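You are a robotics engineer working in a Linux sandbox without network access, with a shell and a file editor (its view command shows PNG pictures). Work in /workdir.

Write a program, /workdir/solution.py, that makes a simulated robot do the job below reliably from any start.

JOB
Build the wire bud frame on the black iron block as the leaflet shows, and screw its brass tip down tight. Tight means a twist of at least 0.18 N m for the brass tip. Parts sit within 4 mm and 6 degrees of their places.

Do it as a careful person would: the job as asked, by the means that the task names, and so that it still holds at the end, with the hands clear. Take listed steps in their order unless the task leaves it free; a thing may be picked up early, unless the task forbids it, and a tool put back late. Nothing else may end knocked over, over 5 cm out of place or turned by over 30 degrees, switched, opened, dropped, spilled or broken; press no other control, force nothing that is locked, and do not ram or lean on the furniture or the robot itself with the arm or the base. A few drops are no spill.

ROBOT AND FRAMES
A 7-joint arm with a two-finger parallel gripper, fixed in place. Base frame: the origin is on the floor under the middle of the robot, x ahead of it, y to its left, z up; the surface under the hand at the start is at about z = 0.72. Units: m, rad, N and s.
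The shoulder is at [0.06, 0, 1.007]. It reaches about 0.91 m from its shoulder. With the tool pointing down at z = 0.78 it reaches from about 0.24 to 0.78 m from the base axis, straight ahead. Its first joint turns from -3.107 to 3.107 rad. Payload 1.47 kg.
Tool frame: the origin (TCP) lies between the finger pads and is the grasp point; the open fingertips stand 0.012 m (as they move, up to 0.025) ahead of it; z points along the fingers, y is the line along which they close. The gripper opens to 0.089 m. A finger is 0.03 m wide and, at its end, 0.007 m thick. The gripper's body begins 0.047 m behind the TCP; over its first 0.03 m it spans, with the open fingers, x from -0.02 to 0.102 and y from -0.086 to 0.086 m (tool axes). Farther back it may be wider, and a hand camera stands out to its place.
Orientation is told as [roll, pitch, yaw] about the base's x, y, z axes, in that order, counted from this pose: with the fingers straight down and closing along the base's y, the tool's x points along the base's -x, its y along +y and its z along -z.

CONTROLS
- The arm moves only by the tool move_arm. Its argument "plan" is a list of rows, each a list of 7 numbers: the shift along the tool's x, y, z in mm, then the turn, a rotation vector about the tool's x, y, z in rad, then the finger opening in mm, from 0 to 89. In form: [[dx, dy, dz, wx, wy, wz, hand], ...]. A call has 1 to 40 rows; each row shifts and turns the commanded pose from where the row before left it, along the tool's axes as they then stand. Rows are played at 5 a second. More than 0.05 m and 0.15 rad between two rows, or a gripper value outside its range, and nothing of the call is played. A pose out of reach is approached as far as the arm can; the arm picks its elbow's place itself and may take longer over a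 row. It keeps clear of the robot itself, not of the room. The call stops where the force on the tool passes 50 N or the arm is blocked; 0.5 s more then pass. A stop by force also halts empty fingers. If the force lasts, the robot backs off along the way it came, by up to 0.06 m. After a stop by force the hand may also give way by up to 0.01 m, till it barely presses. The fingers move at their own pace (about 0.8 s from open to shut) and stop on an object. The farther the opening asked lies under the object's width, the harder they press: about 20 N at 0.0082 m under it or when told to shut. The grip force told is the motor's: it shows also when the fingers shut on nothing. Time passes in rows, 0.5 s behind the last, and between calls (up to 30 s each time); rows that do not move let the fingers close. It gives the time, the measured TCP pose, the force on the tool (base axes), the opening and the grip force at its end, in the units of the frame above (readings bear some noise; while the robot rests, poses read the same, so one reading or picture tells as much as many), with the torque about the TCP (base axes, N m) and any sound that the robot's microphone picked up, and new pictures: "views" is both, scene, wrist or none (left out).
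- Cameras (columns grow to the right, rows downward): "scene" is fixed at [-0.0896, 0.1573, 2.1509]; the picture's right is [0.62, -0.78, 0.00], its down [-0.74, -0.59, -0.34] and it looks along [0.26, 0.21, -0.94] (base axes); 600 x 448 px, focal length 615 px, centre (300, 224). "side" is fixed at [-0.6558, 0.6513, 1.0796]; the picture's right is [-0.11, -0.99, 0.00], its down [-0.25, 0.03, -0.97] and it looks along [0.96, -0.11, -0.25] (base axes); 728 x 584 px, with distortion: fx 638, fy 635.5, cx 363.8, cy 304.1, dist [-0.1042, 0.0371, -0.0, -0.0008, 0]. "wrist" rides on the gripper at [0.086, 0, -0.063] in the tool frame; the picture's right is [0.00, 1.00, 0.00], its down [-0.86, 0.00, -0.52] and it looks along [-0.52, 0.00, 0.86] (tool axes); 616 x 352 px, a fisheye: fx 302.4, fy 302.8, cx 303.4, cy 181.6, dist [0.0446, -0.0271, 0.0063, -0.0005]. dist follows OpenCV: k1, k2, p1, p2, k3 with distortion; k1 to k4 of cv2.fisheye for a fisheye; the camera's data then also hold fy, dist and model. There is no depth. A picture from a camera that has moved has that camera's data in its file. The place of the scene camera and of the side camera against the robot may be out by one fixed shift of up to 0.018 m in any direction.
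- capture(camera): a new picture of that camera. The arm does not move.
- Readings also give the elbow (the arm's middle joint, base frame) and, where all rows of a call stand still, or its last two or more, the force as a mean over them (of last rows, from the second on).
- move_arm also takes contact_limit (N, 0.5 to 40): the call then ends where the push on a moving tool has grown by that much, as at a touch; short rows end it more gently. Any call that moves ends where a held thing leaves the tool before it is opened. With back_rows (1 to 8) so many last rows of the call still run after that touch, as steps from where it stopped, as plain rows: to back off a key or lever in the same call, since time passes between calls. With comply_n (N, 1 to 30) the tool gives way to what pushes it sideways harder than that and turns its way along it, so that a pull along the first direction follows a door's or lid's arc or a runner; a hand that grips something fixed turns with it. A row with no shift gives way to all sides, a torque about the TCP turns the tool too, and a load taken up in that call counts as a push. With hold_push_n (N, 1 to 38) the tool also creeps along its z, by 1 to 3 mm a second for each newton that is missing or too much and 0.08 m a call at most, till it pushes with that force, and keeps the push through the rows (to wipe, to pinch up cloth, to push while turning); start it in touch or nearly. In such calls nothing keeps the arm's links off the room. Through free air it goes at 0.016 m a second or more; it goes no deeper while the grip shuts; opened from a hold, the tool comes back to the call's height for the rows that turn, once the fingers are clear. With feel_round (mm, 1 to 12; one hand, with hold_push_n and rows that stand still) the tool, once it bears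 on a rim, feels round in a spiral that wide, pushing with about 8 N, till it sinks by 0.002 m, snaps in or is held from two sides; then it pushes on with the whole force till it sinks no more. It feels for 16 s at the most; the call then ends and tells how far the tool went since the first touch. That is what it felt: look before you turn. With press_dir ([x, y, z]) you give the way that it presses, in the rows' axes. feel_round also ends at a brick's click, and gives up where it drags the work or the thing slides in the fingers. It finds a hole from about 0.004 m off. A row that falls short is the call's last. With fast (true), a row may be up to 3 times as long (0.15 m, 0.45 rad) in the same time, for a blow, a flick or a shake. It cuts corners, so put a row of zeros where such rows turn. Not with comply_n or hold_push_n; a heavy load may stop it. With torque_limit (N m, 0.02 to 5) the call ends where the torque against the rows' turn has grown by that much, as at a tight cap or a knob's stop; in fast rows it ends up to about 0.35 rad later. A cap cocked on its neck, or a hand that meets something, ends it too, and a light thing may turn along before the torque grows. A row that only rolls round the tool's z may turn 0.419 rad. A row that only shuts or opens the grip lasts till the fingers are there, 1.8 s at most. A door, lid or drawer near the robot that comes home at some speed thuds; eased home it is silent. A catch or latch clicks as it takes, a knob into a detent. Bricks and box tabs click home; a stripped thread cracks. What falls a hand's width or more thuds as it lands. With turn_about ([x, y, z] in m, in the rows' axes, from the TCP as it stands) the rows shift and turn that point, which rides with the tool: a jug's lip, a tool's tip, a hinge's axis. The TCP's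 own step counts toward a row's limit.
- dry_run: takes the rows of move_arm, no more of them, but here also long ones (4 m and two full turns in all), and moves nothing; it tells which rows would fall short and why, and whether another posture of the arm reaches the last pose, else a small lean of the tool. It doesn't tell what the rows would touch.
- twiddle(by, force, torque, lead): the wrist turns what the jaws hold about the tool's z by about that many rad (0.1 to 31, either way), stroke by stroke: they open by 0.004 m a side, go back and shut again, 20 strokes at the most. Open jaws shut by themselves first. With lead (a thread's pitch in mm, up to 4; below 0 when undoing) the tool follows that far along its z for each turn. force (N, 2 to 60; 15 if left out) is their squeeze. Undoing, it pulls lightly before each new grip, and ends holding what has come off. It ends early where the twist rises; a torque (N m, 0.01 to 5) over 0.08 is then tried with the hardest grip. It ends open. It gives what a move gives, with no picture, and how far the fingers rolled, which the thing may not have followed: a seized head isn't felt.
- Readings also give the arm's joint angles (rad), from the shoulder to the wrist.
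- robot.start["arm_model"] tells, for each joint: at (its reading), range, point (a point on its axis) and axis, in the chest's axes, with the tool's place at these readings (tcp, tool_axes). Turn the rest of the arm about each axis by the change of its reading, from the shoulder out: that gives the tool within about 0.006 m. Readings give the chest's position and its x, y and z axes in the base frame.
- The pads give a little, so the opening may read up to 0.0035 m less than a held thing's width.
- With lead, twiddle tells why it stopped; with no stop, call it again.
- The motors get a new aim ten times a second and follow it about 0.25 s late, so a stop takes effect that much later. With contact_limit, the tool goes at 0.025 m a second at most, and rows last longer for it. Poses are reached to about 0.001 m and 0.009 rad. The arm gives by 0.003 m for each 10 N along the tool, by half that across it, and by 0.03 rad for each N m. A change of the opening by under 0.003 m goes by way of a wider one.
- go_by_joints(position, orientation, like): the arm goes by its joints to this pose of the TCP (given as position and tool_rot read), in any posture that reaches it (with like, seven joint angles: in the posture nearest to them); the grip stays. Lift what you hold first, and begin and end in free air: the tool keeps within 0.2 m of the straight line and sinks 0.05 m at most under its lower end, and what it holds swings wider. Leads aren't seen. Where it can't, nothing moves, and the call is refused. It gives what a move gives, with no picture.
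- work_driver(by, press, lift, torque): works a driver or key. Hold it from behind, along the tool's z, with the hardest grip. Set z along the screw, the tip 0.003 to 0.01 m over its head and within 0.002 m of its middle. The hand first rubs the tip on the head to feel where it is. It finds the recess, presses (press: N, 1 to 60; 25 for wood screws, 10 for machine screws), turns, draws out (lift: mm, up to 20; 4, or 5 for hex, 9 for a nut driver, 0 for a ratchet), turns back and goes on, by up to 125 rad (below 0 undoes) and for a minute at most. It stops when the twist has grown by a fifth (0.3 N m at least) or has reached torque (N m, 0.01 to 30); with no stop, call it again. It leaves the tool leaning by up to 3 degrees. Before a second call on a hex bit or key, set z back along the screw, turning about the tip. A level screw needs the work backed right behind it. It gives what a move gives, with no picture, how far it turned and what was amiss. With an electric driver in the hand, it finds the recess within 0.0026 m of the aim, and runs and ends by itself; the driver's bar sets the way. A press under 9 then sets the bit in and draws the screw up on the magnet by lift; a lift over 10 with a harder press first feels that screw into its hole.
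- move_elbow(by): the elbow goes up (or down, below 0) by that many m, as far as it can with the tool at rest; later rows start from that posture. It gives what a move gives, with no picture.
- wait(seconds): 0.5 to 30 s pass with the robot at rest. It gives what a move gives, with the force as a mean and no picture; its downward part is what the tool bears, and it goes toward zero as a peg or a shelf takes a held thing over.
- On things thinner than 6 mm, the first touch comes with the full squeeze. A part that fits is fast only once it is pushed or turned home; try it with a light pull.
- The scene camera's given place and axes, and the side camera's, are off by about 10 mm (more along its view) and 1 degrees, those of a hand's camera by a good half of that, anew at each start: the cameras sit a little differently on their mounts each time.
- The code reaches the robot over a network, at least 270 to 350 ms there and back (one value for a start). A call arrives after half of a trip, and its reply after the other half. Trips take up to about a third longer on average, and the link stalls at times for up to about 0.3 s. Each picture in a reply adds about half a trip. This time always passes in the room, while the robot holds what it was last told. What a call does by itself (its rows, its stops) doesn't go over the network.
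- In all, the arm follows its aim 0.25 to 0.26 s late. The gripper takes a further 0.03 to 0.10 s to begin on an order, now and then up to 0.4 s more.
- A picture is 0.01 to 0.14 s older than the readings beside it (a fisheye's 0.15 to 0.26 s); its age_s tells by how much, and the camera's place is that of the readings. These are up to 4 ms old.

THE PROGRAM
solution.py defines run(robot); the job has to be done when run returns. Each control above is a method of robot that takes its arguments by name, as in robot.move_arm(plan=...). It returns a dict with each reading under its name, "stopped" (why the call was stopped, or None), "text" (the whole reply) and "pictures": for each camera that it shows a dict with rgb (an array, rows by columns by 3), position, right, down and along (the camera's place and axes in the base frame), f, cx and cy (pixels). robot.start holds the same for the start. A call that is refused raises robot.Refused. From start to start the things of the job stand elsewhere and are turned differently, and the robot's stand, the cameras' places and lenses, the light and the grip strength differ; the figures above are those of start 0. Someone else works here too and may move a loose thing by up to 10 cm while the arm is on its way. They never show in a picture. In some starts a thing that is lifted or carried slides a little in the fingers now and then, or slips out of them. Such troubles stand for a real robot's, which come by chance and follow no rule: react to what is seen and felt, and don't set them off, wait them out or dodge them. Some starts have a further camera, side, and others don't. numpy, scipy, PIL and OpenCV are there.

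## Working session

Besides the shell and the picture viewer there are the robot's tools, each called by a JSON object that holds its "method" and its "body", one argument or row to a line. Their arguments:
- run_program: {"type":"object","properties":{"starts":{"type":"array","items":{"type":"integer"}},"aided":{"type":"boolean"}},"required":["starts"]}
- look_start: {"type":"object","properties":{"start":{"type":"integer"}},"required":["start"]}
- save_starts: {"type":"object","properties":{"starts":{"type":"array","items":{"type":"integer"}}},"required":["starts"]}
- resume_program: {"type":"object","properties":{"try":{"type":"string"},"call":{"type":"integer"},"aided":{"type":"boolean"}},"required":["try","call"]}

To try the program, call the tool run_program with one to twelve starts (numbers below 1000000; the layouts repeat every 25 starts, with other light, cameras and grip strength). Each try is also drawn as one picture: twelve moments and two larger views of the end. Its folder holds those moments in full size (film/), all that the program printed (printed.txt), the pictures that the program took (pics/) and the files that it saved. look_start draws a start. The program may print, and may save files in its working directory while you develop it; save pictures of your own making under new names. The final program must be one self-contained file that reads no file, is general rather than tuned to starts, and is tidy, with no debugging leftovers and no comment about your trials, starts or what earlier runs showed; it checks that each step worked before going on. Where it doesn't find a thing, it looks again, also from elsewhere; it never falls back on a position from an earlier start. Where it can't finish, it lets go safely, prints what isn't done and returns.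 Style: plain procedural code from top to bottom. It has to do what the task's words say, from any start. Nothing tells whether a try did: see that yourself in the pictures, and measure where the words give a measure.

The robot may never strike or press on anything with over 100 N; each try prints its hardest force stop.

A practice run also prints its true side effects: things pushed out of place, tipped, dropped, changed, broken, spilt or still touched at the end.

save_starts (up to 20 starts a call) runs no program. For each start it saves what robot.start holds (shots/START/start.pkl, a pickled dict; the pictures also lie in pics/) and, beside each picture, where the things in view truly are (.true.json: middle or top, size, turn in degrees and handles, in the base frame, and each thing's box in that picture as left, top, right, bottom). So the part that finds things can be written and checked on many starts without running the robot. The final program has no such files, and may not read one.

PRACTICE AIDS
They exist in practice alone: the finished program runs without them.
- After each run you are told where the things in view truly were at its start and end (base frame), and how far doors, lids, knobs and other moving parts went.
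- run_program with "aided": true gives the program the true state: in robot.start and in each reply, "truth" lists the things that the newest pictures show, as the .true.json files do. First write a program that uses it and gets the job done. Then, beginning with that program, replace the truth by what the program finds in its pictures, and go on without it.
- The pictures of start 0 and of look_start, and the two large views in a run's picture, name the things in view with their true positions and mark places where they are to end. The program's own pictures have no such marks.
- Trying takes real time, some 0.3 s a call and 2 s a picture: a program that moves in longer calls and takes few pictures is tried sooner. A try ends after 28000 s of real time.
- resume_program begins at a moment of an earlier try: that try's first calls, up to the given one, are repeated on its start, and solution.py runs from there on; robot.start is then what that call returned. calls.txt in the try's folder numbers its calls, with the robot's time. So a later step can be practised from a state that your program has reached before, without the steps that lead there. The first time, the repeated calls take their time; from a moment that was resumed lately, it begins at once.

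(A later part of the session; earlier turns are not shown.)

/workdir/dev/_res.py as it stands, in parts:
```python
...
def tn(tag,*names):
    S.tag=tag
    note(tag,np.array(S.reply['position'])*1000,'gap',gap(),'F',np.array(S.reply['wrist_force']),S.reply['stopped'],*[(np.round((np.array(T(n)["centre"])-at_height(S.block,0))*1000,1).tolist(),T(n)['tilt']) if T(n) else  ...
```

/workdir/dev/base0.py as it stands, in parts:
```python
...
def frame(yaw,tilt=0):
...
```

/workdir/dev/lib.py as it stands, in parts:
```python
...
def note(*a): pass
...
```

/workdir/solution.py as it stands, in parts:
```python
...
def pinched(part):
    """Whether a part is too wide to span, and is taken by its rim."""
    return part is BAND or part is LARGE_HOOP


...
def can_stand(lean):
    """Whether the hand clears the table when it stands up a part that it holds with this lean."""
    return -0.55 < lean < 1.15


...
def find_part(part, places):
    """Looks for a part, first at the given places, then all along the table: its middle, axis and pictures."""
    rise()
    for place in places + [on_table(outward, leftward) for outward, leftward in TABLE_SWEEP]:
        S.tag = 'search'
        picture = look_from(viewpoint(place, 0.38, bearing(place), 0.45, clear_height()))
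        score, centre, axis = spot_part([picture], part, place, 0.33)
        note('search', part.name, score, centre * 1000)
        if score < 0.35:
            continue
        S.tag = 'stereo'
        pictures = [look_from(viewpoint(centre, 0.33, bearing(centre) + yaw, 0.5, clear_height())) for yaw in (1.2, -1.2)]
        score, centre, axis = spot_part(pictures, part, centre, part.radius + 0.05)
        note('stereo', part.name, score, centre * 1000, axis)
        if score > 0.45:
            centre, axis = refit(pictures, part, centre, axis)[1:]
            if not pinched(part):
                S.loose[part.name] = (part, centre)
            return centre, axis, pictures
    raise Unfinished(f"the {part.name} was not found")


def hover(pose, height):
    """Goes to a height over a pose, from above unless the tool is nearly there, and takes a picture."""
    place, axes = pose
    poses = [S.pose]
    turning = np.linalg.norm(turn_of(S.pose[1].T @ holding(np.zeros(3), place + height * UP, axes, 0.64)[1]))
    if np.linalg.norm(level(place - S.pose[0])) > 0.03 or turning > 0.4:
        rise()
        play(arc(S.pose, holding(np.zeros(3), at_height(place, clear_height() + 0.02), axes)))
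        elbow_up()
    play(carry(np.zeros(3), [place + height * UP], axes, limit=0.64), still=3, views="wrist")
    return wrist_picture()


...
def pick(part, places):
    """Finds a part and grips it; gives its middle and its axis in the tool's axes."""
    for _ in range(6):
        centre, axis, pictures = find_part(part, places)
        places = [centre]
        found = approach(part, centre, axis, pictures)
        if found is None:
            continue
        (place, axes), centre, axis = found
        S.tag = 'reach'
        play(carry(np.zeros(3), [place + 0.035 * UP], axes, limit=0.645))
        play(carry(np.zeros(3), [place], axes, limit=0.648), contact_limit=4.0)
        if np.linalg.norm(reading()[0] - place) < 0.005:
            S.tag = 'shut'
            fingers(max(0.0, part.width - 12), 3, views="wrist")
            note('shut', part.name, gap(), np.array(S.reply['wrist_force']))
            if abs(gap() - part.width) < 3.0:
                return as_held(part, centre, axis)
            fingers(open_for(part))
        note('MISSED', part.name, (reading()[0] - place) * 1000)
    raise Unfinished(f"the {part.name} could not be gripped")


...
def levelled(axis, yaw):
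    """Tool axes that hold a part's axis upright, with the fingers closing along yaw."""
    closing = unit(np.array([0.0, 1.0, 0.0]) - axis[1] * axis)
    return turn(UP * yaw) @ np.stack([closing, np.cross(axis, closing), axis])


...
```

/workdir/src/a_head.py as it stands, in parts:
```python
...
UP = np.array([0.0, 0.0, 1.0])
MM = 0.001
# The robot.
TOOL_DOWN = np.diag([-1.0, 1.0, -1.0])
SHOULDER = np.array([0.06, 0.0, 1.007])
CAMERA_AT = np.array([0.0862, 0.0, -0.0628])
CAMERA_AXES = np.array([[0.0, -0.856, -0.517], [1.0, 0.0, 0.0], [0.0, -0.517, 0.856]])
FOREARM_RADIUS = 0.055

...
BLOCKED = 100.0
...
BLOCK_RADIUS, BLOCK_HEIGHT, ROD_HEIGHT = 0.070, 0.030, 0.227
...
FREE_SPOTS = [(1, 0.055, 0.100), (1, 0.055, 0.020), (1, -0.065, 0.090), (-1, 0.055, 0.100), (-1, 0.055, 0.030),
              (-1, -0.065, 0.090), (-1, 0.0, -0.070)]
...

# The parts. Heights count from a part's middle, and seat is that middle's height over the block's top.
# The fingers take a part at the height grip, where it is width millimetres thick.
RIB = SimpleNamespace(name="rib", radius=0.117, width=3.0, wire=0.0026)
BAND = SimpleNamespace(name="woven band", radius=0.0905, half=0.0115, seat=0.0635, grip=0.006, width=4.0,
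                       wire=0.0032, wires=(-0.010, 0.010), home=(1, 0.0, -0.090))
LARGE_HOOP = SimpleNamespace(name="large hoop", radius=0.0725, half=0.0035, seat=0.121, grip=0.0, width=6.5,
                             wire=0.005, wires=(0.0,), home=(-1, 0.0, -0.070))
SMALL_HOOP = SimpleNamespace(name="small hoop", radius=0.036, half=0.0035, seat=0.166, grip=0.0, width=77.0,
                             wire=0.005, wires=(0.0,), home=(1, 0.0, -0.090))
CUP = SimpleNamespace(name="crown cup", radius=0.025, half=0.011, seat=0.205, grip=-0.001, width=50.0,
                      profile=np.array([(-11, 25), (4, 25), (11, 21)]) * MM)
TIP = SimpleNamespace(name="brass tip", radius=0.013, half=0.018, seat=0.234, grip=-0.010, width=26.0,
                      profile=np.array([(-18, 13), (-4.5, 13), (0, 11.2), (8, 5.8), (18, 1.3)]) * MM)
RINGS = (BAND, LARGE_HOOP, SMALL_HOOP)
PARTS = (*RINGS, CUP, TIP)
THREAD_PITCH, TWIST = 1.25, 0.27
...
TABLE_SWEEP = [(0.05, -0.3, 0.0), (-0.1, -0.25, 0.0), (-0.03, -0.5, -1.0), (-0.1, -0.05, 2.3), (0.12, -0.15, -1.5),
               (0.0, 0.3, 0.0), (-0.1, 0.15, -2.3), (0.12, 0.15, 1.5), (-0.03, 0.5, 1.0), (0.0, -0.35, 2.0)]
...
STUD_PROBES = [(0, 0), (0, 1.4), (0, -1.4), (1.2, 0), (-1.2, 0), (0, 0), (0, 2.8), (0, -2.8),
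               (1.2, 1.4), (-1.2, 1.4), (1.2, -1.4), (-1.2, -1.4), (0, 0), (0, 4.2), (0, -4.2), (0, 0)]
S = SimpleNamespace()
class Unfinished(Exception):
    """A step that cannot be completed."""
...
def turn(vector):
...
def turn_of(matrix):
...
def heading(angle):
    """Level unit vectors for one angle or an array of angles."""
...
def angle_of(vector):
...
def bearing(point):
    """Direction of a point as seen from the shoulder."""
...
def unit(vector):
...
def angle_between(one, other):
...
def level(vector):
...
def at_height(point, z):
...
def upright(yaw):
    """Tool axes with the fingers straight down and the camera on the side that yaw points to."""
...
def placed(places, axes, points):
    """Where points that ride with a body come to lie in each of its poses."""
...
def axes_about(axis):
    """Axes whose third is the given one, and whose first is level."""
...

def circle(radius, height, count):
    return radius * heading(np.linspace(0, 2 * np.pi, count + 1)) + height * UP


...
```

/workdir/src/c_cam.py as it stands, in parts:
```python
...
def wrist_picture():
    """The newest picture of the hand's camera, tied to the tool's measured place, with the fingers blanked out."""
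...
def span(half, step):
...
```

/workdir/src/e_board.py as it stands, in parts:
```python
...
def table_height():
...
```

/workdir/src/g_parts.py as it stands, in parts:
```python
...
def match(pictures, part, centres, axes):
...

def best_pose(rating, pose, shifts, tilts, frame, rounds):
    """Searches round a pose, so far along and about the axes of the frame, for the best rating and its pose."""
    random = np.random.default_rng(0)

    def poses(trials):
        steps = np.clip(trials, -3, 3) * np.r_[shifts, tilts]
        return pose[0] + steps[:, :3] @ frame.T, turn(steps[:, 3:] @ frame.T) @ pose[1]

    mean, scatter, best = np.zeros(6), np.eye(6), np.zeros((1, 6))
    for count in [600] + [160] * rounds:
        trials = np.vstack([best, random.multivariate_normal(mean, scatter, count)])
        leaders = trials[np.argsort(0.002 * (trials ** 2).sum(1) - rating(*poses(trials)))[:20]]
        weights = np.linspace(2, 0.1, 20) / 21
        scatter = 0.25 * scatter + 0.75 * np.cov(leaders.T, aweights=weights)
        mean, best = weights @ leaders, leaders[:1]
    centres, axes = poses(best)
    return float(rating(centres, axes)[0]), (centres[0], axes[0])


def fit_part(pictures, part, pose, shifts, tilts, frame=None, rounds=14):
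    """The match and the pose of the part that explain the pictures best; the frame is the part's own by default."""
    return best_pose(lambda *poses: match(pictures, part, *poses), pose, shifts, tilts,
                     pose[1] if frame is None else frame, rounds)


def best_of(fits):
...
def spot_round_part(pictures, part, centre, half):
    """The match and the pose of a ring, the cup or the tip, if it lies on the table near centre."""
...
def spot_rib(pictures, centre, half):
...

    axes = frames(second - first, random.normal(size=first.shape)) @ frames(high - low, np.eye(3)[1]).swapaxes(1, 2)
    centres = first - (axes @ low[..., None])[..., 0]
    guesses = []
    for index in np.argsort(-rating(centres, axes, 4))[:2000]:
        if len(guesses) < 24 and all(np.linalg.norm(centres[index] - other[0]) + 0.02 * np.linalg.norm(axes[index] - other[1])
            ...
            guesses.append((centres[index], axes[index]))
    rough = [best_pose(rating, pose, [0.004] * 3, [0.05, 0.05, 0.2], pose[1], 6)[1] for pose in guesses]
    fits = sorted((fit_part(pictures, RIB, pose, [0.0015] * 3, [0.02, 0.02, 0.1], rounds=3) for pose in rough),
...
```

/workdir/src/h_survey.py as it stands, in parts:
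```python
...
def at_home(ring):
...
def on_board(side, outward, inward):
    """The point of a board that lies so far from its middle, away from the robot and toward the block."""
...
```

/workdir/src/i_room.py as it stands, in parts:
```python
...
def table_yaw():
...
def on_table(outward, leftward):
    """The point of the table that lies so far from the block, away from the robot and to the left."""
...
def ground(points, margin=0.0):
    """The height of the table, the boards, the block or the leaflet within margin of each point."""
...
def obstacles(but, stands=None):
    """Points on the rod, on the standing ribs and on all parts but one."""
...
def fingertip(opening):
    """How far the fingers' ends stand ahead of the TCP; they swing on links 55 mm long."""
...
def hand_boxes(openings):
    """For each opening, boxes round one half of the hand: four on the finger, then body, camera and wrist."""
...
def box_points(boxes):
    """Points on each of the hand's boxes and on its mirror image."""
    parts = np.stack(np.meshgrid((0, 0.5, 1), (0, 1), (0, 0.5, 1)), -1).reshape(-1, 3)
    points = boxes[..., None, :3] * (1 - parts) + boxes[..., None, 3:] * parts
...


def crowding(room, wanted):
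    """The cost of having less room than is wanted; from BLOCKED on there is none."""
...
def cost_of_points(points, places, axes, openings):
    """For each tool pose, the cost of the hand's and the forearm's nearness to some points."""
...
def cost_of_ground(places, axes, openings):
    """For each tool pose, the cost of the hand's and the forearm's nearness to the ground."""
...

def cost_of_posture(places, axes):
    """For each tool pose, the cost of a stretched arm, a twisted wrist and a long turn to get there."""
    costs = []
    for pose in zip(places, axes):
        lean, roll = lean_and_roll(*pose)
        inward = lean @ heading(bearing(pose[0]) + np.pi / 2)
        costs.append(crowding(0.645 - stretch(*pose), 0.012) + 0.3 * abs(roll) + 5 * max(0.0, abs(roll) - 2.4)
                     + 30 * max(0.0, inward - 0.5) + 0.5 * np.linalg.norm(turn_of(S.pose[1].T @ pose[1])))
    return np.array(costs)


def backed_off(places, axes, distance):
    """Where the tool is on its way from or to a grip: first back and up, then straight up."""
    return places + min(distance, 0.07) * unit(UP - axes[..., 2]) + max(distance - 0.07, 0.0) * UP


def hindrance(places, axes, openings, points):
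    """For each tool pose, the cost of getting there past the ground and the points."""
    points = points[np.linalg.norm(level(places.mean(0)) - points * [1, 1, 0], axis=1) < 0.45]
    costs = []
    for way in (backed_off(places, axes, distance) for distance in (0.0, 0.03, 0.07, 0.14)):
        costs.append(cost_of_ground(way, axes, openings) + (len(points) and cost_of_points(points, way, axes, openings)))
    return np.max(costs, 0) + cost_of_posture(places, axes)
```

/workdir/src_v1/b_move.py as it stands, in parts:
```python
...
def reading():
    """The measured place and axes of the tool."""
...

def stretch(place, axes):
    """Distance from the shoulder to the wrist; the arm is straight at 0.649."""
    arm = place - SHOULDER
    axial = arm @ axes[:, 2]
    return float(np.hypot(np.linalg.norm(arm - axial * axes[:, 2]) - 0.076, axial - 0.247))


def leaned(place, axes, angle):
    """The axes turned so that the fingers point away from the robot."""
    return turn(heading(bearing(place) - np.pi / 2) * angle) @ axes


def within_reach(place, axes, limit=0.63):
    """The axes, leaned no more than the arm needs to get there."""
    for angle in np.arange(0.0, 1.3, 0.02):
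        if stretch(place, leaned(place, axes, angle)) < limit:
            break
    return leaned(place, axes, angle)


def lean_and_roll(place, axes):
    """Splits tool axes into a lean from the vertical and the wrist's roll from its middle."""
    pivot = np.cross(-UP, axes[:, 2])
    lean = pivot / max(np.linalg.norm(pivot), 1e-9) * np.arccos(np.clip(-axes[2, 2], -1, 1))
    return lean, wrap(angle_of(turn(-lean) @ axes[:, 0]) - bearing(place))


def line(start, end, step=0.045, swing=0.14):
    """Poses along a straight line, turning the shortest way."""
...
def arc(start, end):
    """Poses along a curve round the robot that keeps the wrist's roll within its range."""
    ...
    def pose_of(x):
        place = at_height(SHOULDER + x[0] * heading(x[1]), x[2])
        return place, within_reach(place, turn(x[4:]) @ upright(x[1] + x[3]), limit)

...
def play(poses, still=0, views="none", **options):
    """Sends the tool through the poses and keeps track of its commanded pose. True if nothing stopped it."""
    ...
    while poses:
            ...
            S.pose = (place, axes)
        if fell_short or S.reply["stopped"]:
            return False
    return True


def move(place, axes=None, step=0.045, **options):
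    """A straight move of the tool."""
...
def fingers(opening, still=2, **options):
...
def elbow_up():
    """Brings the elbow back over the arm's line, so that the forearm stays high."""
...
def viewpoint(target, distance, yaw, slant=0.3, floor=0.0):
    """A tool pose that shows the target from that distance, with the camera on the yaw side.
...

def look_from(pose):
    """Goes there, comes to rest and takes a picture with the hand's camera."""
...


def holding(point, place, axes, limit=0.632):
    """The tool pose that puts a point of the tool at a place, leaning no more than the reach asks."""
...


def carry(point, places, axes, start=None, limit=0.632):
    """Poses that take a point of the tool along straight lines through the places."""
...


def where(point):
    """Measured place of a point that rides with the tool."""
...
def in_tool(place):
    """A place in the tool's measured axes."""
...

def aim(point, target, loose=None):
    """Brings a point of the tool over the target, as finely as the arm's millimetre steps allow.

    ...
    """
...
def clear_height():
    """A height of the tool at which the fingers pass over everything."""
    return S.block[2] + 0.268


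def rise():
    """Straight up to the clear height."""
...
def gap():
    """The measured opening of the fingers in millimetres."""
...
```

```bash
cd /workdir && python3 - <<'E'
import re
def sub(f,a,b,cnt=1):
    s=open(f).read(); assert a in s,(f,a); open(f,'w').write(s.replace(a,b,cnt))
f='src/a_head.py'
s=open(f).read()
a=s.index('# The parts. Heights');b=s.index('RINGS = (')
s=s[:a]+'''# The parts. Heights count from a part's middle, and seat is that middle's height over the block's top.
# The pads bear on a part between the heights of side, where it is width millimetres thick, and end at reach.
RIB = SimpleNamespace(name="rib", radius=0.117, width=3.0, wire=0.0026)
BAND = SimpleNamespace(name="woven band", radius=0.0905, half=0.0115, seat=0.0635, side=(0.002, 0.010), reach=-0.004,
                       width=4.0, wire=0.0032, wires=(-0.010, 0.010), home=(1, 0.0, -0.090))
LARGE_HOOP = SimpleNamespace(name="large hoop", radius=0.0725, half=0.0035, seat=0.121, side=(0.0, 0.0), reach=-0.008,
                             width=6.5, wire=0.005, wires=(0.0,), home=(-1, 0.0, -0.070))
SMALL_HOOP = SimpleNamespace(name="small hoop", radius=0.036, half=0.0035, seat=0.166, side=(0.0, 0.0), reach=-0.010,
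                             width=77.0, wire=0.005, wires=(0.0,), home=(1, 0.0, -0.090))
CUP = SimpleNamespace(name="crown cup", radius=0.025, half=0.011, seat=0.205, side=(-0.006, 0.004), reach=-0.008,
                      width=50.0, profile=np.array([(-11, 25), (4, 25), (11, 21)]) * MM)
TIP = SimpleNamespace(name="brass tip", radius=0.013, half=0.018, seat=0.234, side=(-0.014, -0.005), reach=-0.015,
                      width=26.0, profile=np.array([(-18, 13), (-4.5, 13), (0, 11.2), (8, 5.8), (18, 1.3)]) * MM)
'''+s[b:]
s=s.replace("TOOL_DOWN\n\n\n\ndef placed","TOOL_DOWN\n\n\ndef placed")
s=s.replace('''def circle(radius''','''def swung(pose, pivot, rotation):
    """A pose turned about a pivot by a rotation vector."""
    return pivot + turn(rotation) @ (pose[0] - pivot), turn(rotation) @ pose[1]


def circle(radius''')
open(f,'w').write(s)

f='src/b_move.py'
s=open(f).read()
a=s.index('def stretch');b=s.index('def lean_and_roll')
s=s[:a]+'''def stretch(place, axes):
    """Distance from the shoulder to the wrist; the arm is straight at 0.649."""
    arm = place - SHOULDER
    axial = (arm * axes[..., 2]).sum(-1)
    return np.hypot(np.linalg.norm(np.cross(arm, axes[..., 2]), axis=-1) - 0.076, axial - 0.247)


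def leaned(place, axes, angle):
    """The axes turned, by one angle or several, so that the fingers point away from the robot."""
    return turn(np.multiply.outer(angle, heading(bearing(place) - np.pi / 2))) @ axes


def holding(point, place, axes, limit=0.632):
    """The tool pose that puts a point of the tool at a place, leaning no more than the reach asks."""
    leaning = leaned(place, axes, np.arange(0.0, 1.3, 0.01))
    places = place - leaning @ point
    least = np.maximum(stretch(places, leaning), limit).argmin()
    return places[least], leaning[least]


def within_reach(place, axes, limit=0.632):
    return holding(np.zeros(3), place, axes, limit)


'''+s[b:]
a=s.index('def holding',s.index('def look_from'));b=s.index('def carry')
s=s[:a]+s[b:]
s=s.replace("return place, within_reach(place, turn(x[4:]) @ upright(x[1] + x[3]), limit)","return within_reach(place, turn(x[4:]) @ upright(x[1] + x[3]), limit)")
s=s.replace('''        if fell_short or S.reply["stopped"]:
            return False
    return True
''','''        if fell_short or S.reply["stopped"]:
            return False
    if still >= 2:
        S.pose = (reading()[0], S.pose[1])
    return True
''')
s=s.replace('''    return S.block[2] + 0.268
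''','''    return max([S.block[2] + 0.268] + [centre[2] + 0.06 for centre, _ in S.poses.values()])
''')
s=s.replace('''def aim(point''','''def aim(point''')
s+='''

def touch_down(distance, force=2.0):
    """Lowers the tool slowly until it meets something. True if it did."""
    return not move(S.pose[0] - distance * UP, step=MM, contact_limit=force)
'''
open(f,'w').write(s)

f='src/g_parts.py'
sub(f,'''def best_pose(rating, pose, shifts, tilts, frame, rounds):
    """Searches round a pose, so far along and about the axes of the frame, for the best rating and its pose."""
    random = np.random.default_rng(0)

    def poses(trials):
        steps = np.clip(trials, -3, 3) * np.r_[shifts, tilts]
        return pose[0] + steps[:, :3] @ frame.T, turn(steps[:, 3:] @ frame.T) @ pose[1]
''','''def best_pose(rating, pose, shifts, tilts, frame, rounds):
    """Searches round a pose, so far along and about the axes of the frame, for the best rating and its pose."""
    random = np.random.default_rng(0)

    def poses(trials):
        steps = np.clip(trials, -3, 3) * np.r_[shifts, tilts]
        centres, axes = swung(pose, frame[0], steps[:, 3:] @ frame[1].T)
        return centres + steps[:, :3] @ frame[1].T, axes
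''')
sub(f,'''    return best_pose(lambda *poses: match(pictures, part, *poses), pose, shifts, tilts,
                     pose[1] if frame is None else frame, rounds)''','''    return best_pose(lambda *poses: match(pictures, part, *poses), pose, shifts, tilts, frame or pose, rounds)''')
sub(f,"[0.05, 0.05, 0.2], pose[1], 6)","[0.05, 0.05, 0.2], pose, 6)")

f='src/i_room.py'
s=open(f).read()
a=s.index('def cost_of_posture')
s=s[:a]+'''def cost_of_posture(places, axes):
    """For each tool pose, the cost of a stretched arm, a twisted wrist and a long turn to get there."""
    costs = crowding(0.647 - stretch(places, axes), 0.012)
    for index, pose in enumerate(zip(places, axes)):
        lean, roll = lean_and_roll(*pose)
        inward = lean @ heading(bearing(pose[0]) + np.pi / 2)
        costs[index] += (0.3 * abs(roll) + 5 * max(0.0, abs(roll) - 2.4) + 30 * max(0.0, inward - 0.5)
                         + 0.5 * np.linalg.norm(turn_of(S.pose[1].T @ pose[1])))
    return costs


def hindrance(places, axes, opening, points, heights=(0.03, 0.07, 0.14)):
    """For each tool pose, the cost of coming down to it from these heights, past the ground and the points."""
    points = points[np.linalg.norm(level(places.mean(0)) - points * [1, 1, 0], axis=1) < 0.5]
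    stages = [(places, axes)]
    for height in heights:
        stages.append(map(np.array, zip(*(within_reach(*pose, 0.645) for pose in zip(places + height * UP, axes)))))
    openings = np.broadcast_to(opening, len(places))
    costs = [cost_of_ground(*stage, openings) + cost_of_points(points, *stage, openings) for stage in map(tuple, stages)]
    return np.max(costs, 0) + cost_of_posture(places, axes)


def cheapest(costs, further):
    """The lowest total cost among some choices, and its index; further gives the rest of the cost for some indices."""
    best, order = (np.inf, 0), np.argsort(costs)
    for batch in np.split(order, np.arange(60, len(order), 60))[:25]:
        if costs[batch[0]] >= best[0]:
            break
        totals = costs[batch] + further(batch)
        best = min(best, (totals.min(), batch[totals.argmin()]))
    return best
'''
s=s.replace("np.meshgrid((0, 0.5, 1), (0, 1), (0, 0.5, 1))","np.meshgrid(np.linspace(0, 1, 5), (0, 1), (0, 1))")
open(f,'w').write(s)
E
cat > src/j_grip.py <<'E'


# ---------------------------------------------------------------- finding a part

def refit(pictures, part, pose):
    """Refines the pose of a round part; it counts as lying flat if that fits about as well."""
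    tilt = min(0.12, 0.003 / part.radius)
    free = fit_part(pictures, part, pose, [0.002] * 3, [tilt, tilt, 0.0])
    resting = at_height(free[1][0], ground(free[1][0] + circle(part.radius - 0.002, 0.0, 72)).max() + part.half)
    flat = fit_part(pictures, part, (resting, np.eye(3)), [0.002, 0.002, 0.0003], [0.0] * 3, rounds=8)
    note('refit', part.name, free[0], flat[0], 'tilt', np.degrees(angle_between(free[1][1][:, 2], UP)), (free[1][0] - flat[1][0]) * 1000)
    return flat[1] if flat[0] > 0.95 * free[0] else free[1]


def two_views(target, part, distance=0.33):
    """Takes two pictures of a place from well apart, along lines of sight that little stands in."""
    yaws = span(2.4, 0.4)
    poses = [viewpoint(target, distance, bearing(target) + yaw, 0.5, clear_height()) for yaw in yaws]
    sights = np.array([unit(place + axes @ CAMERA_AT - target) for place, axes in poses])
    offsets = obstacles(part) - target
    along = offsets @ sights.T
    aside = np.sqrt(np.abs((offsets ** 2).sum(1, keepdims=True) - along ** 2))
    costs = 0.1 * ((aside < 0.03) & (along > 0.03)).sum(0) + 0.2 * np.abs(yaws)
    pairs = costs[:, None] + costs + 10 * (0.85 - np.arccos((sights @ sights.T).clip(-1, 1))).clip(0)
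    pair = sorted(np.unravel_index(pairs.argmin(), pairs.shape), key=lambda index: -np.trace(S.pose[1].T @ poses[index][1]))
    return [look_from(poses[index]) for index in pair]


def confirm(part, place, half):
    """Looks closely for a part near a place, and notes its pose. Gives the pictures, or None if it is not there."""
    S.tag = 'stereo'
    pictures = two_views(place, part)
    score, pose = spot_round_part(pictures, part, place, half)
    note('stereo', part.name, score, place * 1000, pose and pose[0] * 1000, pose and pose[1][:, 2])
    if score < part.match:
        return None
    S.poses[part.name] = refit(pictures, part, pose)
    return pictures


def on_frame(part):
    """Looks for a part on the frame, and notes its pose. Gives the pictures, or None if it is not there."""
    seat = S.block + part.seat * UP
    S.tag = 'check'
    pictures = [look_from(viewpoint(seat, 0.26, bearing(seat) + yaw, 0.55, S.block[2] + 0.30)) for yaw in (0.9, -0.9)]
    tilt = min(0.06, 0.004 / part.radius)
    fits = [fit_part(pictures, part, (seat, np.eye(3)), [0.002, 0.002, 0.004], [tilt, tilt, 0.0])]
    if fits[0][0] < 0.8 * part.match:
        fits += [fit_part(pictures, part, (seat + 0.015 * UP, axes_about(unit(UP + 0.25 * aside))), [0.005] * 3,
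                          [0.1, 0.1, 0.0]) for aside in circle(1.0, 0.0, 6)[1:]]
    score, pose = best_of(fits)
    note('onframe', part.name, score, (pose[0] - seat) * 1000, np.degrees(angle_between(pose[1][:, 2], UP)))
    if score < (0.6 if pose is fits[0][1] else 1.0) * part.match:
        return None
    S.poses[part.name] = pose
    return pictures


def find_part(part):
    """Looks for a part where it was last seen, then all along the table, and notes its pose. Gives the pictures."""
    rise()
    S.opening = 10.0
    last = S.poses.pop(part.name, (None,))[0]
    places, pictures = [(on_table(outward, leftward), yaw) for outward, leftward, yaw in TABLE_SWEEP], None
    if last is not None:
        if np.linalg.norm(level(last - S.block)) < BLOCK_RADIUS:
            pictures = on_frame(part)
        last = at_height(last, table_height() + 0.02)
        pictures = pictures or confirm(part, last, part.radius + 0.11)
        places = [(last, 0.0)] + sorted(places, key=lambda place: np.linalg.norm(place[0] - last))
    for place, yaw in places * 2:
        if pictures:
            return pictures
        S.tag = 'search'
        picture = look_from(viewpoint(place, 0.38, bearing(place) + yaw, 0.45, clear_height()))
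        score, pose = spot_round_part([picture], part, place, 0.33)
        note('search', part.name, score, pose and pose[0] * 1000)
        if score > 0.9 * part.match:
            pictures = confirm(part, pose[0], part.radius + 0.05)
    raise Unfinished(f"the {part.name} was not found")


# ---------------------------------------------------------------- choosing a grip

def pinched(part):
    """Whether a part is too wide to span, and is taken by its rim."""
    return part is BAND or part is LARGE_HOOP


def open_for(width):
    return min(89.0, width + 22.0)


def can_stand(lean):
    """Whether the hand clears the table when it stands up a part that it holds with this lean."""
    return -0.55 < lean < 1.25


def grip_choices(part, centre, axis):
    """Ways to take a round part: the point between the pads, square tool axes, a lean from these, and its cost."""
    first = unit(np.cross(axis, UP if axis[2] < 0.999 else heading(table_yaw())))
    for angle in np.arange(36) * np.pi / 18:
        closing = turn(axis * angle) @ first
        square = np.stack([np.cross(closing, -axis), closing, -axis], 1)
        if not pinched(part):
            for lean in span(3.1, 0.1):
                off = abs(lean - (0.5 if part is SMALL_HOOP else 0.0))
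                yield centre, square, lean, 5 * off + (off > 0.05) + 8 * (not can_stand(lean))
            continue
        for side in (-1, 1):
            for outward in (0.0,) if part is BAND else (0.0, 0.25, 0.5):
                awkward = 4 * abs(outward - 0.3 * (part is LARGE_HOOP)) + side * closing @ heading(bearing(centre))
                for lean in span(0.6, 0.2):
                    yield (centre + side * part.radius * closing, square @ turn([side * outward, 0, 0]), lean,
                           1 + awkward + 6 * abs(lean))


def lowest_gap(places, axes, width):
    """For each tool pose, the least room under the fingertips while they shut from open to this width."""
    tips = box_points(hand_boxes(np.array([width, (width + open_for(width)) / 2, open_for(width)])))[:, 0]
    tips = placed(places, axes, tips.reshape(-1, 3))
    return (tips[..., 2] - ground(tips, 0.003)).min(1)


def cost_of_hold(lines, places, axes, width):
    """For each tool pose, the cost of pads that cover little of the line of points that they are to bear on."""
    local = (lines - places[:, None]) @ axes
    within = np.minimum(fingertip(width) - local[..., 2], 0.013 - np.abs(local[..., 0]))
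    hold = (within / 0.005).clip(0, 1).mean(1)
    return 12 * (1 - hold) ** 2 + BLOCKED * (hold < 0.15) + 20 * np.abs(local[..., 0].mean(1))


def plan_grip(part, pose):
    """The cost and the tool pose of the best grip on a round part, with the hand clear of everything else."""
    choices = [(*choice, shift) for choice in grip_choices(part, pose[0], pose[1][:, 2])
               if (choice[1] @ [np.sin(choice[2]), 0, np.cos(choice[2])])[2] < -0.45 for shift in span(0.015, 0.005)]
    points, squares, leans, costs, shifts = (np.array(column) for column in zip(*choices))
    axes = squares @ turn(leans[:, None] * [0, 1, 0])
    corners = points - part.reach * squares[..., 2] + shifts[:, None] * squares[..., 0]
    places = corners + np.where(leans < 0, -0.015, 0.015)[:, None] * axes[..., 0] - fingertip(part.width) * axes[..., 2]
    places += (0.5 * MM - lowest_gap(places, axes, part.width)).clip(0)[:, None] * UP
    lines = points[:, None] - np.linspace(*part.side, 5)[:, None] * squares[:, None, :, 2]
    costs += cost_of_hold(lines, places, axes, part.width) + BLOCKED * (stretch(places, axes) > 0.647)
    others = obstacles(part)
    cost, best = cheapest(costs, lambda some: hindrance(places[some], axes[some], open_for(part.width), others))
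    note('plan', part.name, 'cost', cost, costs[best], 'gap', lowest_gap(places[best:best + 1], axes[best:best + 1], part.width) * 1000, 'lean', leans[best], np.linalg.norm(lean_and_roll(places[best], axes[best])[0]), 'roll', lean_and_roll(places[best], axes[best])[1])
    return cost, (places[best], axes[best])


# ---------------------------------------------------------------- picking a part up

def hover(pose, height):
    """Goes to a height over a pose, from above unless the tool is nearly there, and takes a picture."""
    place, axes = within_reach(pose[0] + height * UP, pose[1], 0.645)
    if np.linalg.norm(level(place - S.pose[0])) > 0.03 or np.linalg.norm(turn_of(S.pose[1].T @ axes)) > 0.3:
        rise()
        play(arc(S.pose, within_reach(at_height(place, max(place[2], clear_height() + 0.02)), pose[1])))
        elbow_up()
    play(carry(np.zeros(3), [place], pose[1], limit=0.645), still=3, views="wrist")
    return wrist_picture()


def approach(part, pictures, refine, plan):
    """Comes down over a part, looking on the way. Gives the tool pose of the grip, or None if the part has gone."""
    cost, grip = plan()
    for height in (0.13, 0.05, 0.05, 0.05):
        if cost >= BLOCKED:
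            raise Unfinished(f"the {part.name} lies where the hand cannot take it")
        S.tag = 'hover'
        pictures = pictures + [hover(grip, height)]
        centre, axes = S.poses[part.name] = refine(pictures)
        newest = match(pictures[-1:], part, centre[None], axes[None])[0]
        note('hover', part.name, newest, centre * 1000, axes[:, 2])
        if newest < 0.35:
            return None
        before, (cost, grip) = grip, plan()
        if height < 0.1 and np.linalg.norm(turn_of(before[1].T @ grip[1])) < 0.2 and cost < BLOCKED:
            return grip
    hover(grip, 0.05)
    return grip


def close_on(grip, width):
    """Goes down to a grip, feeling for the ground where that is near, and shuts the fingers. True if they hold."""
    place, axes = grip
    shallow = lowest_gap(place[None], axes[None], width)[0] < 2 * MM
    S.tag = 'reach'
    play(carry(np.zeros(3), [place + 0.035 * UP], axes, limit=0.645))
    play(carry(np.zeros(3), [place + 0.003 * shallow * UP], axes, limit=0.648), contact_limit=4.0)
    if shallow and not S.reply["stopped"]:
        touch_down(0.010)
    if shallow and S.reply["stopped"]:
        growth = (fingertip(width) - fingertip(S.opening)) * -axes[2, 2]
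        note('touch', (reading()[0] - place) * 1000, np.array(S.reply['wrist_force']))
        move(S.pose[0] + (max(growth, 0.0) + 0.3 * MM) * UP)
    if np.linalg.norm(reading()[0] - place) > 0.005:
        note('MISSED', (reading()[0] - place) * 1000, S.reply['stopped'])
        return False
    S.tag = 'shut'
    fingers(max(0.0, width - 12), 3, views="wrist")
    note('shut', gap(), np.array(S.reply['wrist_force']), (reading()[0] - place) * 1000)
    if abs(gap() - width) < 3.3:
        return True
    fingers(open_for(width))
    return False


def pick(part):
    """Finds a round part and grips it; gives its pose in the tool's axes."""
    for _ in range(6):
        pictures = find_part(part)
        S.opening = open_for(part.width)
        grip = approach(part, pictures, lambda pictures: refit(pictures, part, S.poses[part.name]),
                        lambda: plan_grip(part, S.poses[part.name]))
        if grip and close_on(grip, part.width):
            centre, axes = S.poses.pop(part.name)
            middle, axis = in_tool(centre), reading()[1].T @ axes[:, 2]
            if not pinched(part):
                middle[1], axis[1] = 0.0, 0.0
            return middle, axes_about(unit(axis))
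    raise Unfinished(f"the {part.name} could not be gripped")


# ---------------------------------------------------------------- holding a part

class Lost(Exception):
    """The part has left the fingers."""


def pinch_point(part, held):
    """The point of a held ring that lies between the pads."""
    return min(placed(*held, circle(part.radius, max(part.wires), 360)),
               key=lambda point: np.linalg.norm(point - [0.0, 0.0, 0.015]))


def see_held(part, held):
    """Checks that the part is still in the fingers, and measures in the newest picture how it sits there now."""
    if abs(gap() - part.width) > 3.3:
        raise Lost
    place, axes = reading()
    pivot, shifts = np.array([0.0, 0.0, 0.015]), [0.003, 0.0003, 0.003]
    if pinched(part):
        pivot, shifts, tilts = pinch_point(part, held), [0.004, 0.001, 0.003], [0.06, 0.04, 0.0]
        swings = [(np.sign(held[0][1]) * angle, 0, 0) for angle in np.arange(0.0, 1.5, 0.2)]
    else:
        tilts = [0.005, 0.01 if part is TIP else 0.07, 0.0]
        swings = [(0, angle, 0) for angle in ((0.0, 0.3, -0.3, 0.6, -0.6) if part is SMALL_HOOP else (0.0,))]
    pictures, fits = [wrist_picture()], []
    for guess in (swung(held, pivot, swing) for swing in swings):
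        score, pose = fit_part(pictures, part, (place + axes @ guess[0], axes @ guess[1]), shifts, tilts,
                               (place + axes @ pivot, axes))
        fits.append((score - 0.06 * bool(fits), pose))
    score, (centre, turned) = best_of(fits)
    note('held', part.name, score, fits[0][0], 'moved', (in_tool(centre) - held[0]) * 1000, np.degrees(np.cross(held[1][:, 2], axes.T @ turned[:, 2])), gap())
    return (in_tool(centre), axes.T @ turned) if score > 0.3 else held


def levelled(held, yaw):
    """Tool axes that hold a part's axis upright, with the fingers closing along yaw."""
    axis = held[1][:, 2]
    closing = unit(np.array([0.0, 1.0, 0.0]) - axis[1] * axis)
    return turn(UP * yaw) @ np.stack([closing, np.cross(axis, closing), axis])


def lift(part, held, toward):
    """Lifts the held part and carries it toward a place, short of the frame. Gives how it then sits in the fingers."""
    middle, start = held[0], where(held[0])
    away = level((start if np.linalg.norm(level(toward - S.block)) < 0.1 else toward) - S.block)
    stop = at_height(S.block + unit(away) * min(np.linalg.norm(away), 0.21), clear_height() + 0.007)
    S.tag = 'carry'
    poses = line(S.pose, holding(middle, start + 0.03 * UP, S.pose[1], 0.645), 0.01)
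    poses += carry(middle, [at_height(start, stop[2])], S.pose[1], poses[-1], 0.645)
    poses += arc(poses[-1], holding(middle, stop, S.pose[1]))
    play(poses, still=3, views="wrist")
    return see_held(part, held)


def bring(part, held, place, axes):
    """Carries the lifted part over everything and lowers it to a place. Gives how it then sits in the fingers."""
    S.tag = 'bring'
    poses = arc(S.pose, holding(held[0], at_height(place, max(place[2], clear_height() + 0.007)), axes))
    play(poses + carry(held[0], [place], axes, poses[-1], 0.645), still=3, views="wrist")
    return see_held(part, held)


def let_go(part, held):
    """Opens the fingers, draws them up and away, and notes where the part was left."""
    S.tag = 'release'
    S.poses[part.name] = where(held[0]), reading()[1] @ held[1]
    fingers(min(89.0, part.width + 12), 3)
    move(S.pose[0] + 0.03 * unit(UP - S.pose[1][:, 2]), step=0.015)
    rise()
E
cat > src/k_steps.py <<'E'


# ---------------------------------------------------------------- putting a part down to take it anew

def plan_setting(part, held, places, attitudes, heights=(0.03, 0.07, 0.14)):
    """The cheapest way to hold a part at one of the places with one of the tool's axes: cost, place and axes."""
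    spots, axes = (np.array(column) for column in zip(*((place, axes) for place in places for axes in attitudes)))
    others = obstacles(part)
    crowded = [crowding(np.linalg.norm((others - place)[:, :2], axis=1).min() - part.radius, 0.03) * (len(places) > 1)
               for place in places]
    pointing = (axes @ held[1][:, 2] * heading(bearing(S.block))).sum(1)
    costs = np.repeat(crowded, len(attitudes)) + 3 * (1 + pointing)
    cost, best = cheapest(costs, lambda some: hindrance(spots[some] - axes[some] @ held[0], axes[some],
                                                        min(89.0, part.width + 12), others, heights))
    note('setting', part.name, cost, spots[best] * 1000, 'roll', lean_and_roll(spots[best], axes[best])[1])
    return cost, spots[best], axes[best]


def all_round(axes, count=24):
    return [turn(UP * 2 * np.pi * step / count) @ axes for step in range(count)]


def put_back_ring(ring, held):
    """Lays a ring on its own place on the board. One that hangs askew is set down on its low edge and hinged flat."""
    pivot, way = np.array([0.0, 0.0, 0.015]), np.array([0.0, 1.0, 0.0])
    if pinched(ring):
        pivot, way = pinch_point(ring, held), np.array([1.0, 0.0, 0.0])
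    axis = held[1][:, 2] * -np.sign(held[1][2, 2])
    flat = swung(held, pivot, way * (np.cross(axis, -UP) @ way > 0 or -1) * np.arctan2(abs(np.cross(axis, UP) @ way), -axis[2]))
    _, home, axes = plan_setting(ring, flat, [at_home(ring)[0]], all_round(levelled(flat, table_yaw()), 4))
    low = min(placed(*held, ring.points), key=lambda point: (axes @ point)[2])
    hinge = home + axes @ (flat[1] @ held[1].T @ (low - held[0]))
    bring(ring, held, hinge + axes @ (held[0] - low) + 0.012 * UP, axes)
    S.tag = 'hinge'
    first, last = axes @ (pivot - low), home + axes @ (pivot - flat[0]) - hinge
    steps = [(hinge + unit(first + (last - first) * share) * np.linalg.norm(first) - axes @ pivot + 0.002 * UP, axes)
             for share in np.linspace(0, 1, 12)]
    play(steps + [(steps[-1][0] - 0.004 * UP, axes)], contact_limit=4.0)
    let_go(ring, flat)


def put_down(part, held):
    """Puts the cup or the tip on a free part of a board: standing if the grip allows, else on its side."""
    lean = np.arctan2(held[1][0, 2], -held[1][2, 2])
    attitude, height = levelled(held, 0.0), part.half
    if not can_stand(lean):
        attitude, height = upright(0.0) @ turn([0, lean - np.sign(lean) * np.pi / 2, 0]).T, part.radius
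    _, spot, axes = plan_setting(part, held, [on_board(*spot) + height * UP for spot in FREE_SPOTS], all_round(attitude))
    held = bring(part, held, spot + 0.015 * UP, axes)
    S.tag = 'putdown'
    move(S.pose[0] - (where(held[0])[2] - spot[2] + 0.006) * UP, contact_limit=2.0)
    note('putdown', lean, (where(held[0]) - spot) * 1000)
    let_go(part, held)


# ---------------------------------------------------------------- band, hoops, cup and tip

def seat_of(part):
    return S.block + part.seat * UP


def seated(part):
    """Looks at the frame and tells whether a part sits in its place."""
    if not on_frame(part):
        return False
    centre, axes = S.poses[part.name]
    return np.linalg.norm(centre - seat_of(part)) < 0.005 and abs(axes[2, 2]) > np.cos(0.07 + 0.001 / part.radius)


def lower_ring(ring, held, yaw):
    """Lowers a ring over the frame onto its prongs and lets it go. False if it does not go down."""
    seat = seat_of(ring)
    for _ in range(3):
        top = S.pose
        S.tag = 'lower'
        play(carry(held[0], [at_height(seat, where(held[0])[2]), seat + 0.07 * UP], levelled(held, yaw)), still=2)
        aim(held[0], seat)
        move(S.pose[0] + (seat[2] - 0.001 - where(held[0])[2]) * UP, contact_limit=2.5, views="wrist")
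        note('lowered', ring.name, (where(held[0]) - seat) * 1000, S.reply['stopped'] is not None, gap())
        if abs(gap() - ring.width) > 3.3:
            raise Lost
        if where(held[0])[2] < seat[2] + 0.012:
            let_go(ring, held)
            return True
        play(carry(np.zeros(3), [at_height(S.pose[0], top[0][2])], S.pose[1]), still=3, views="wrist")
        held = see_held(ring, held)
    return False


def onto_stud(part, held, yaw, depth):
    """Lowers a part over the stud until its middle is no more than depth over its seat. Gives how it then is held."""
    seat = seat_of(part)
    for attempt, (across, along) in enumerate(STUD_PROBES):
        if attempt % 4 == 0:
            play(carry(held[0], [seat + (depth + 0.012) * UP], levelled(held, yaw), limit=0.64), still=2)
        S.tag = 'stud'
        aim(held[0], seat + (across * heading(yaw) + along * heading(yaw + np.pi / 2)) * MM)
        top = S.pose[0]
        miss = where(held[0]) - seat
        move(top + (seat[2] - 0.004 - where(held[0])[2]) * UP, contact_limit=4.0, views="wrist")
        note('stud', part.name, across, along, miss[:2] * 1000, where(held[0])[2] * 1000, gap())
        if abs(gap() - part.width) > 3.3:
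            raise Lost
        if where(held[0])[2] < seat[2] + depth:
            return held
        move(top, still=2, views="wrist")
        if attempt % 4 == 3:
            held = see_held(part, held)
    return None


def screw_down():
    """Turns the tip until it is tight. True if the twist was reached."""
    for _ in range(4):
        S.tag = 'screw'
        S.reply = S.robot.twiddle(by=20.0, force=15.0, torque=TWIST, lead=THREAD_PITCH)
        S.pose, S.opening = reading(), gap()
        note('twiddle', S.reply['text'].splitlines()[-3:], S.pose[0] * 1000)
        if "rose to the torque" in S.reply["text"]:
            return True
    return False


def fit_on_frame(part, held):
    """Sets the lifted part in its place. False, with the part still held, if that cannot be done with this grip."""
    seat = seat_of(part)
    yaws = [bearing(seat) - np.pi / 2] if part is TIP else S.yaw + (np.arange(8) + 0.5) * np.pi / 4
    cost, _, axes = plan_setting(part, held, [seat], [levelled(held, yaw) for yaw in yaws], (0.03,))
    if cost >= BLOCKED or angle_between(held[1][:, 2], -UP) > (0.05 if part is TIP else 0.85):
        return False
    yaw = angle_of(axes[:, 1])
    held = bring(part, held, S.block + (ROD_HEIGHT + 0.012 + max(part.half, 0.016 * (part in RINGS))) * UP, axes)
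    if part in RINGS:
        return angle_between(held[1][:, 2], -UP) < 0.95 and lower_ring(part, held, yaw)
    held = onto_stud(part, held, yaw, 0.009 if part is TIP else 0.007)
    if held is None:
        return False
    S.tight = part is TIP and screw_down()
    let_go(part, held)
    return True


def set_part(part):
    """Takes a ring, the cup or the tip to its place on the frame, trying anew where it is lost or badly held."""
    for _ in range(8):
        held = pick(part)
        try:
            held = lift(part, held, S.block)
            if not fit_on_frame(part, held):
                rise()
                (put_back_ring if part in RINGS else put_down)(part, held)
            elif seated(part) and (part is not TIP or S.tight):
                return
        except Lost:
            note('LOST', part.name, S.reply['text'].splitlines()[-1][:60], S.reply['position'])
            S.poses[part.name] = where(held[0]), np.eye(3)
    raise Unfinished(f"the {part.name} is not in its place")
E
```

```text
(no output)
```

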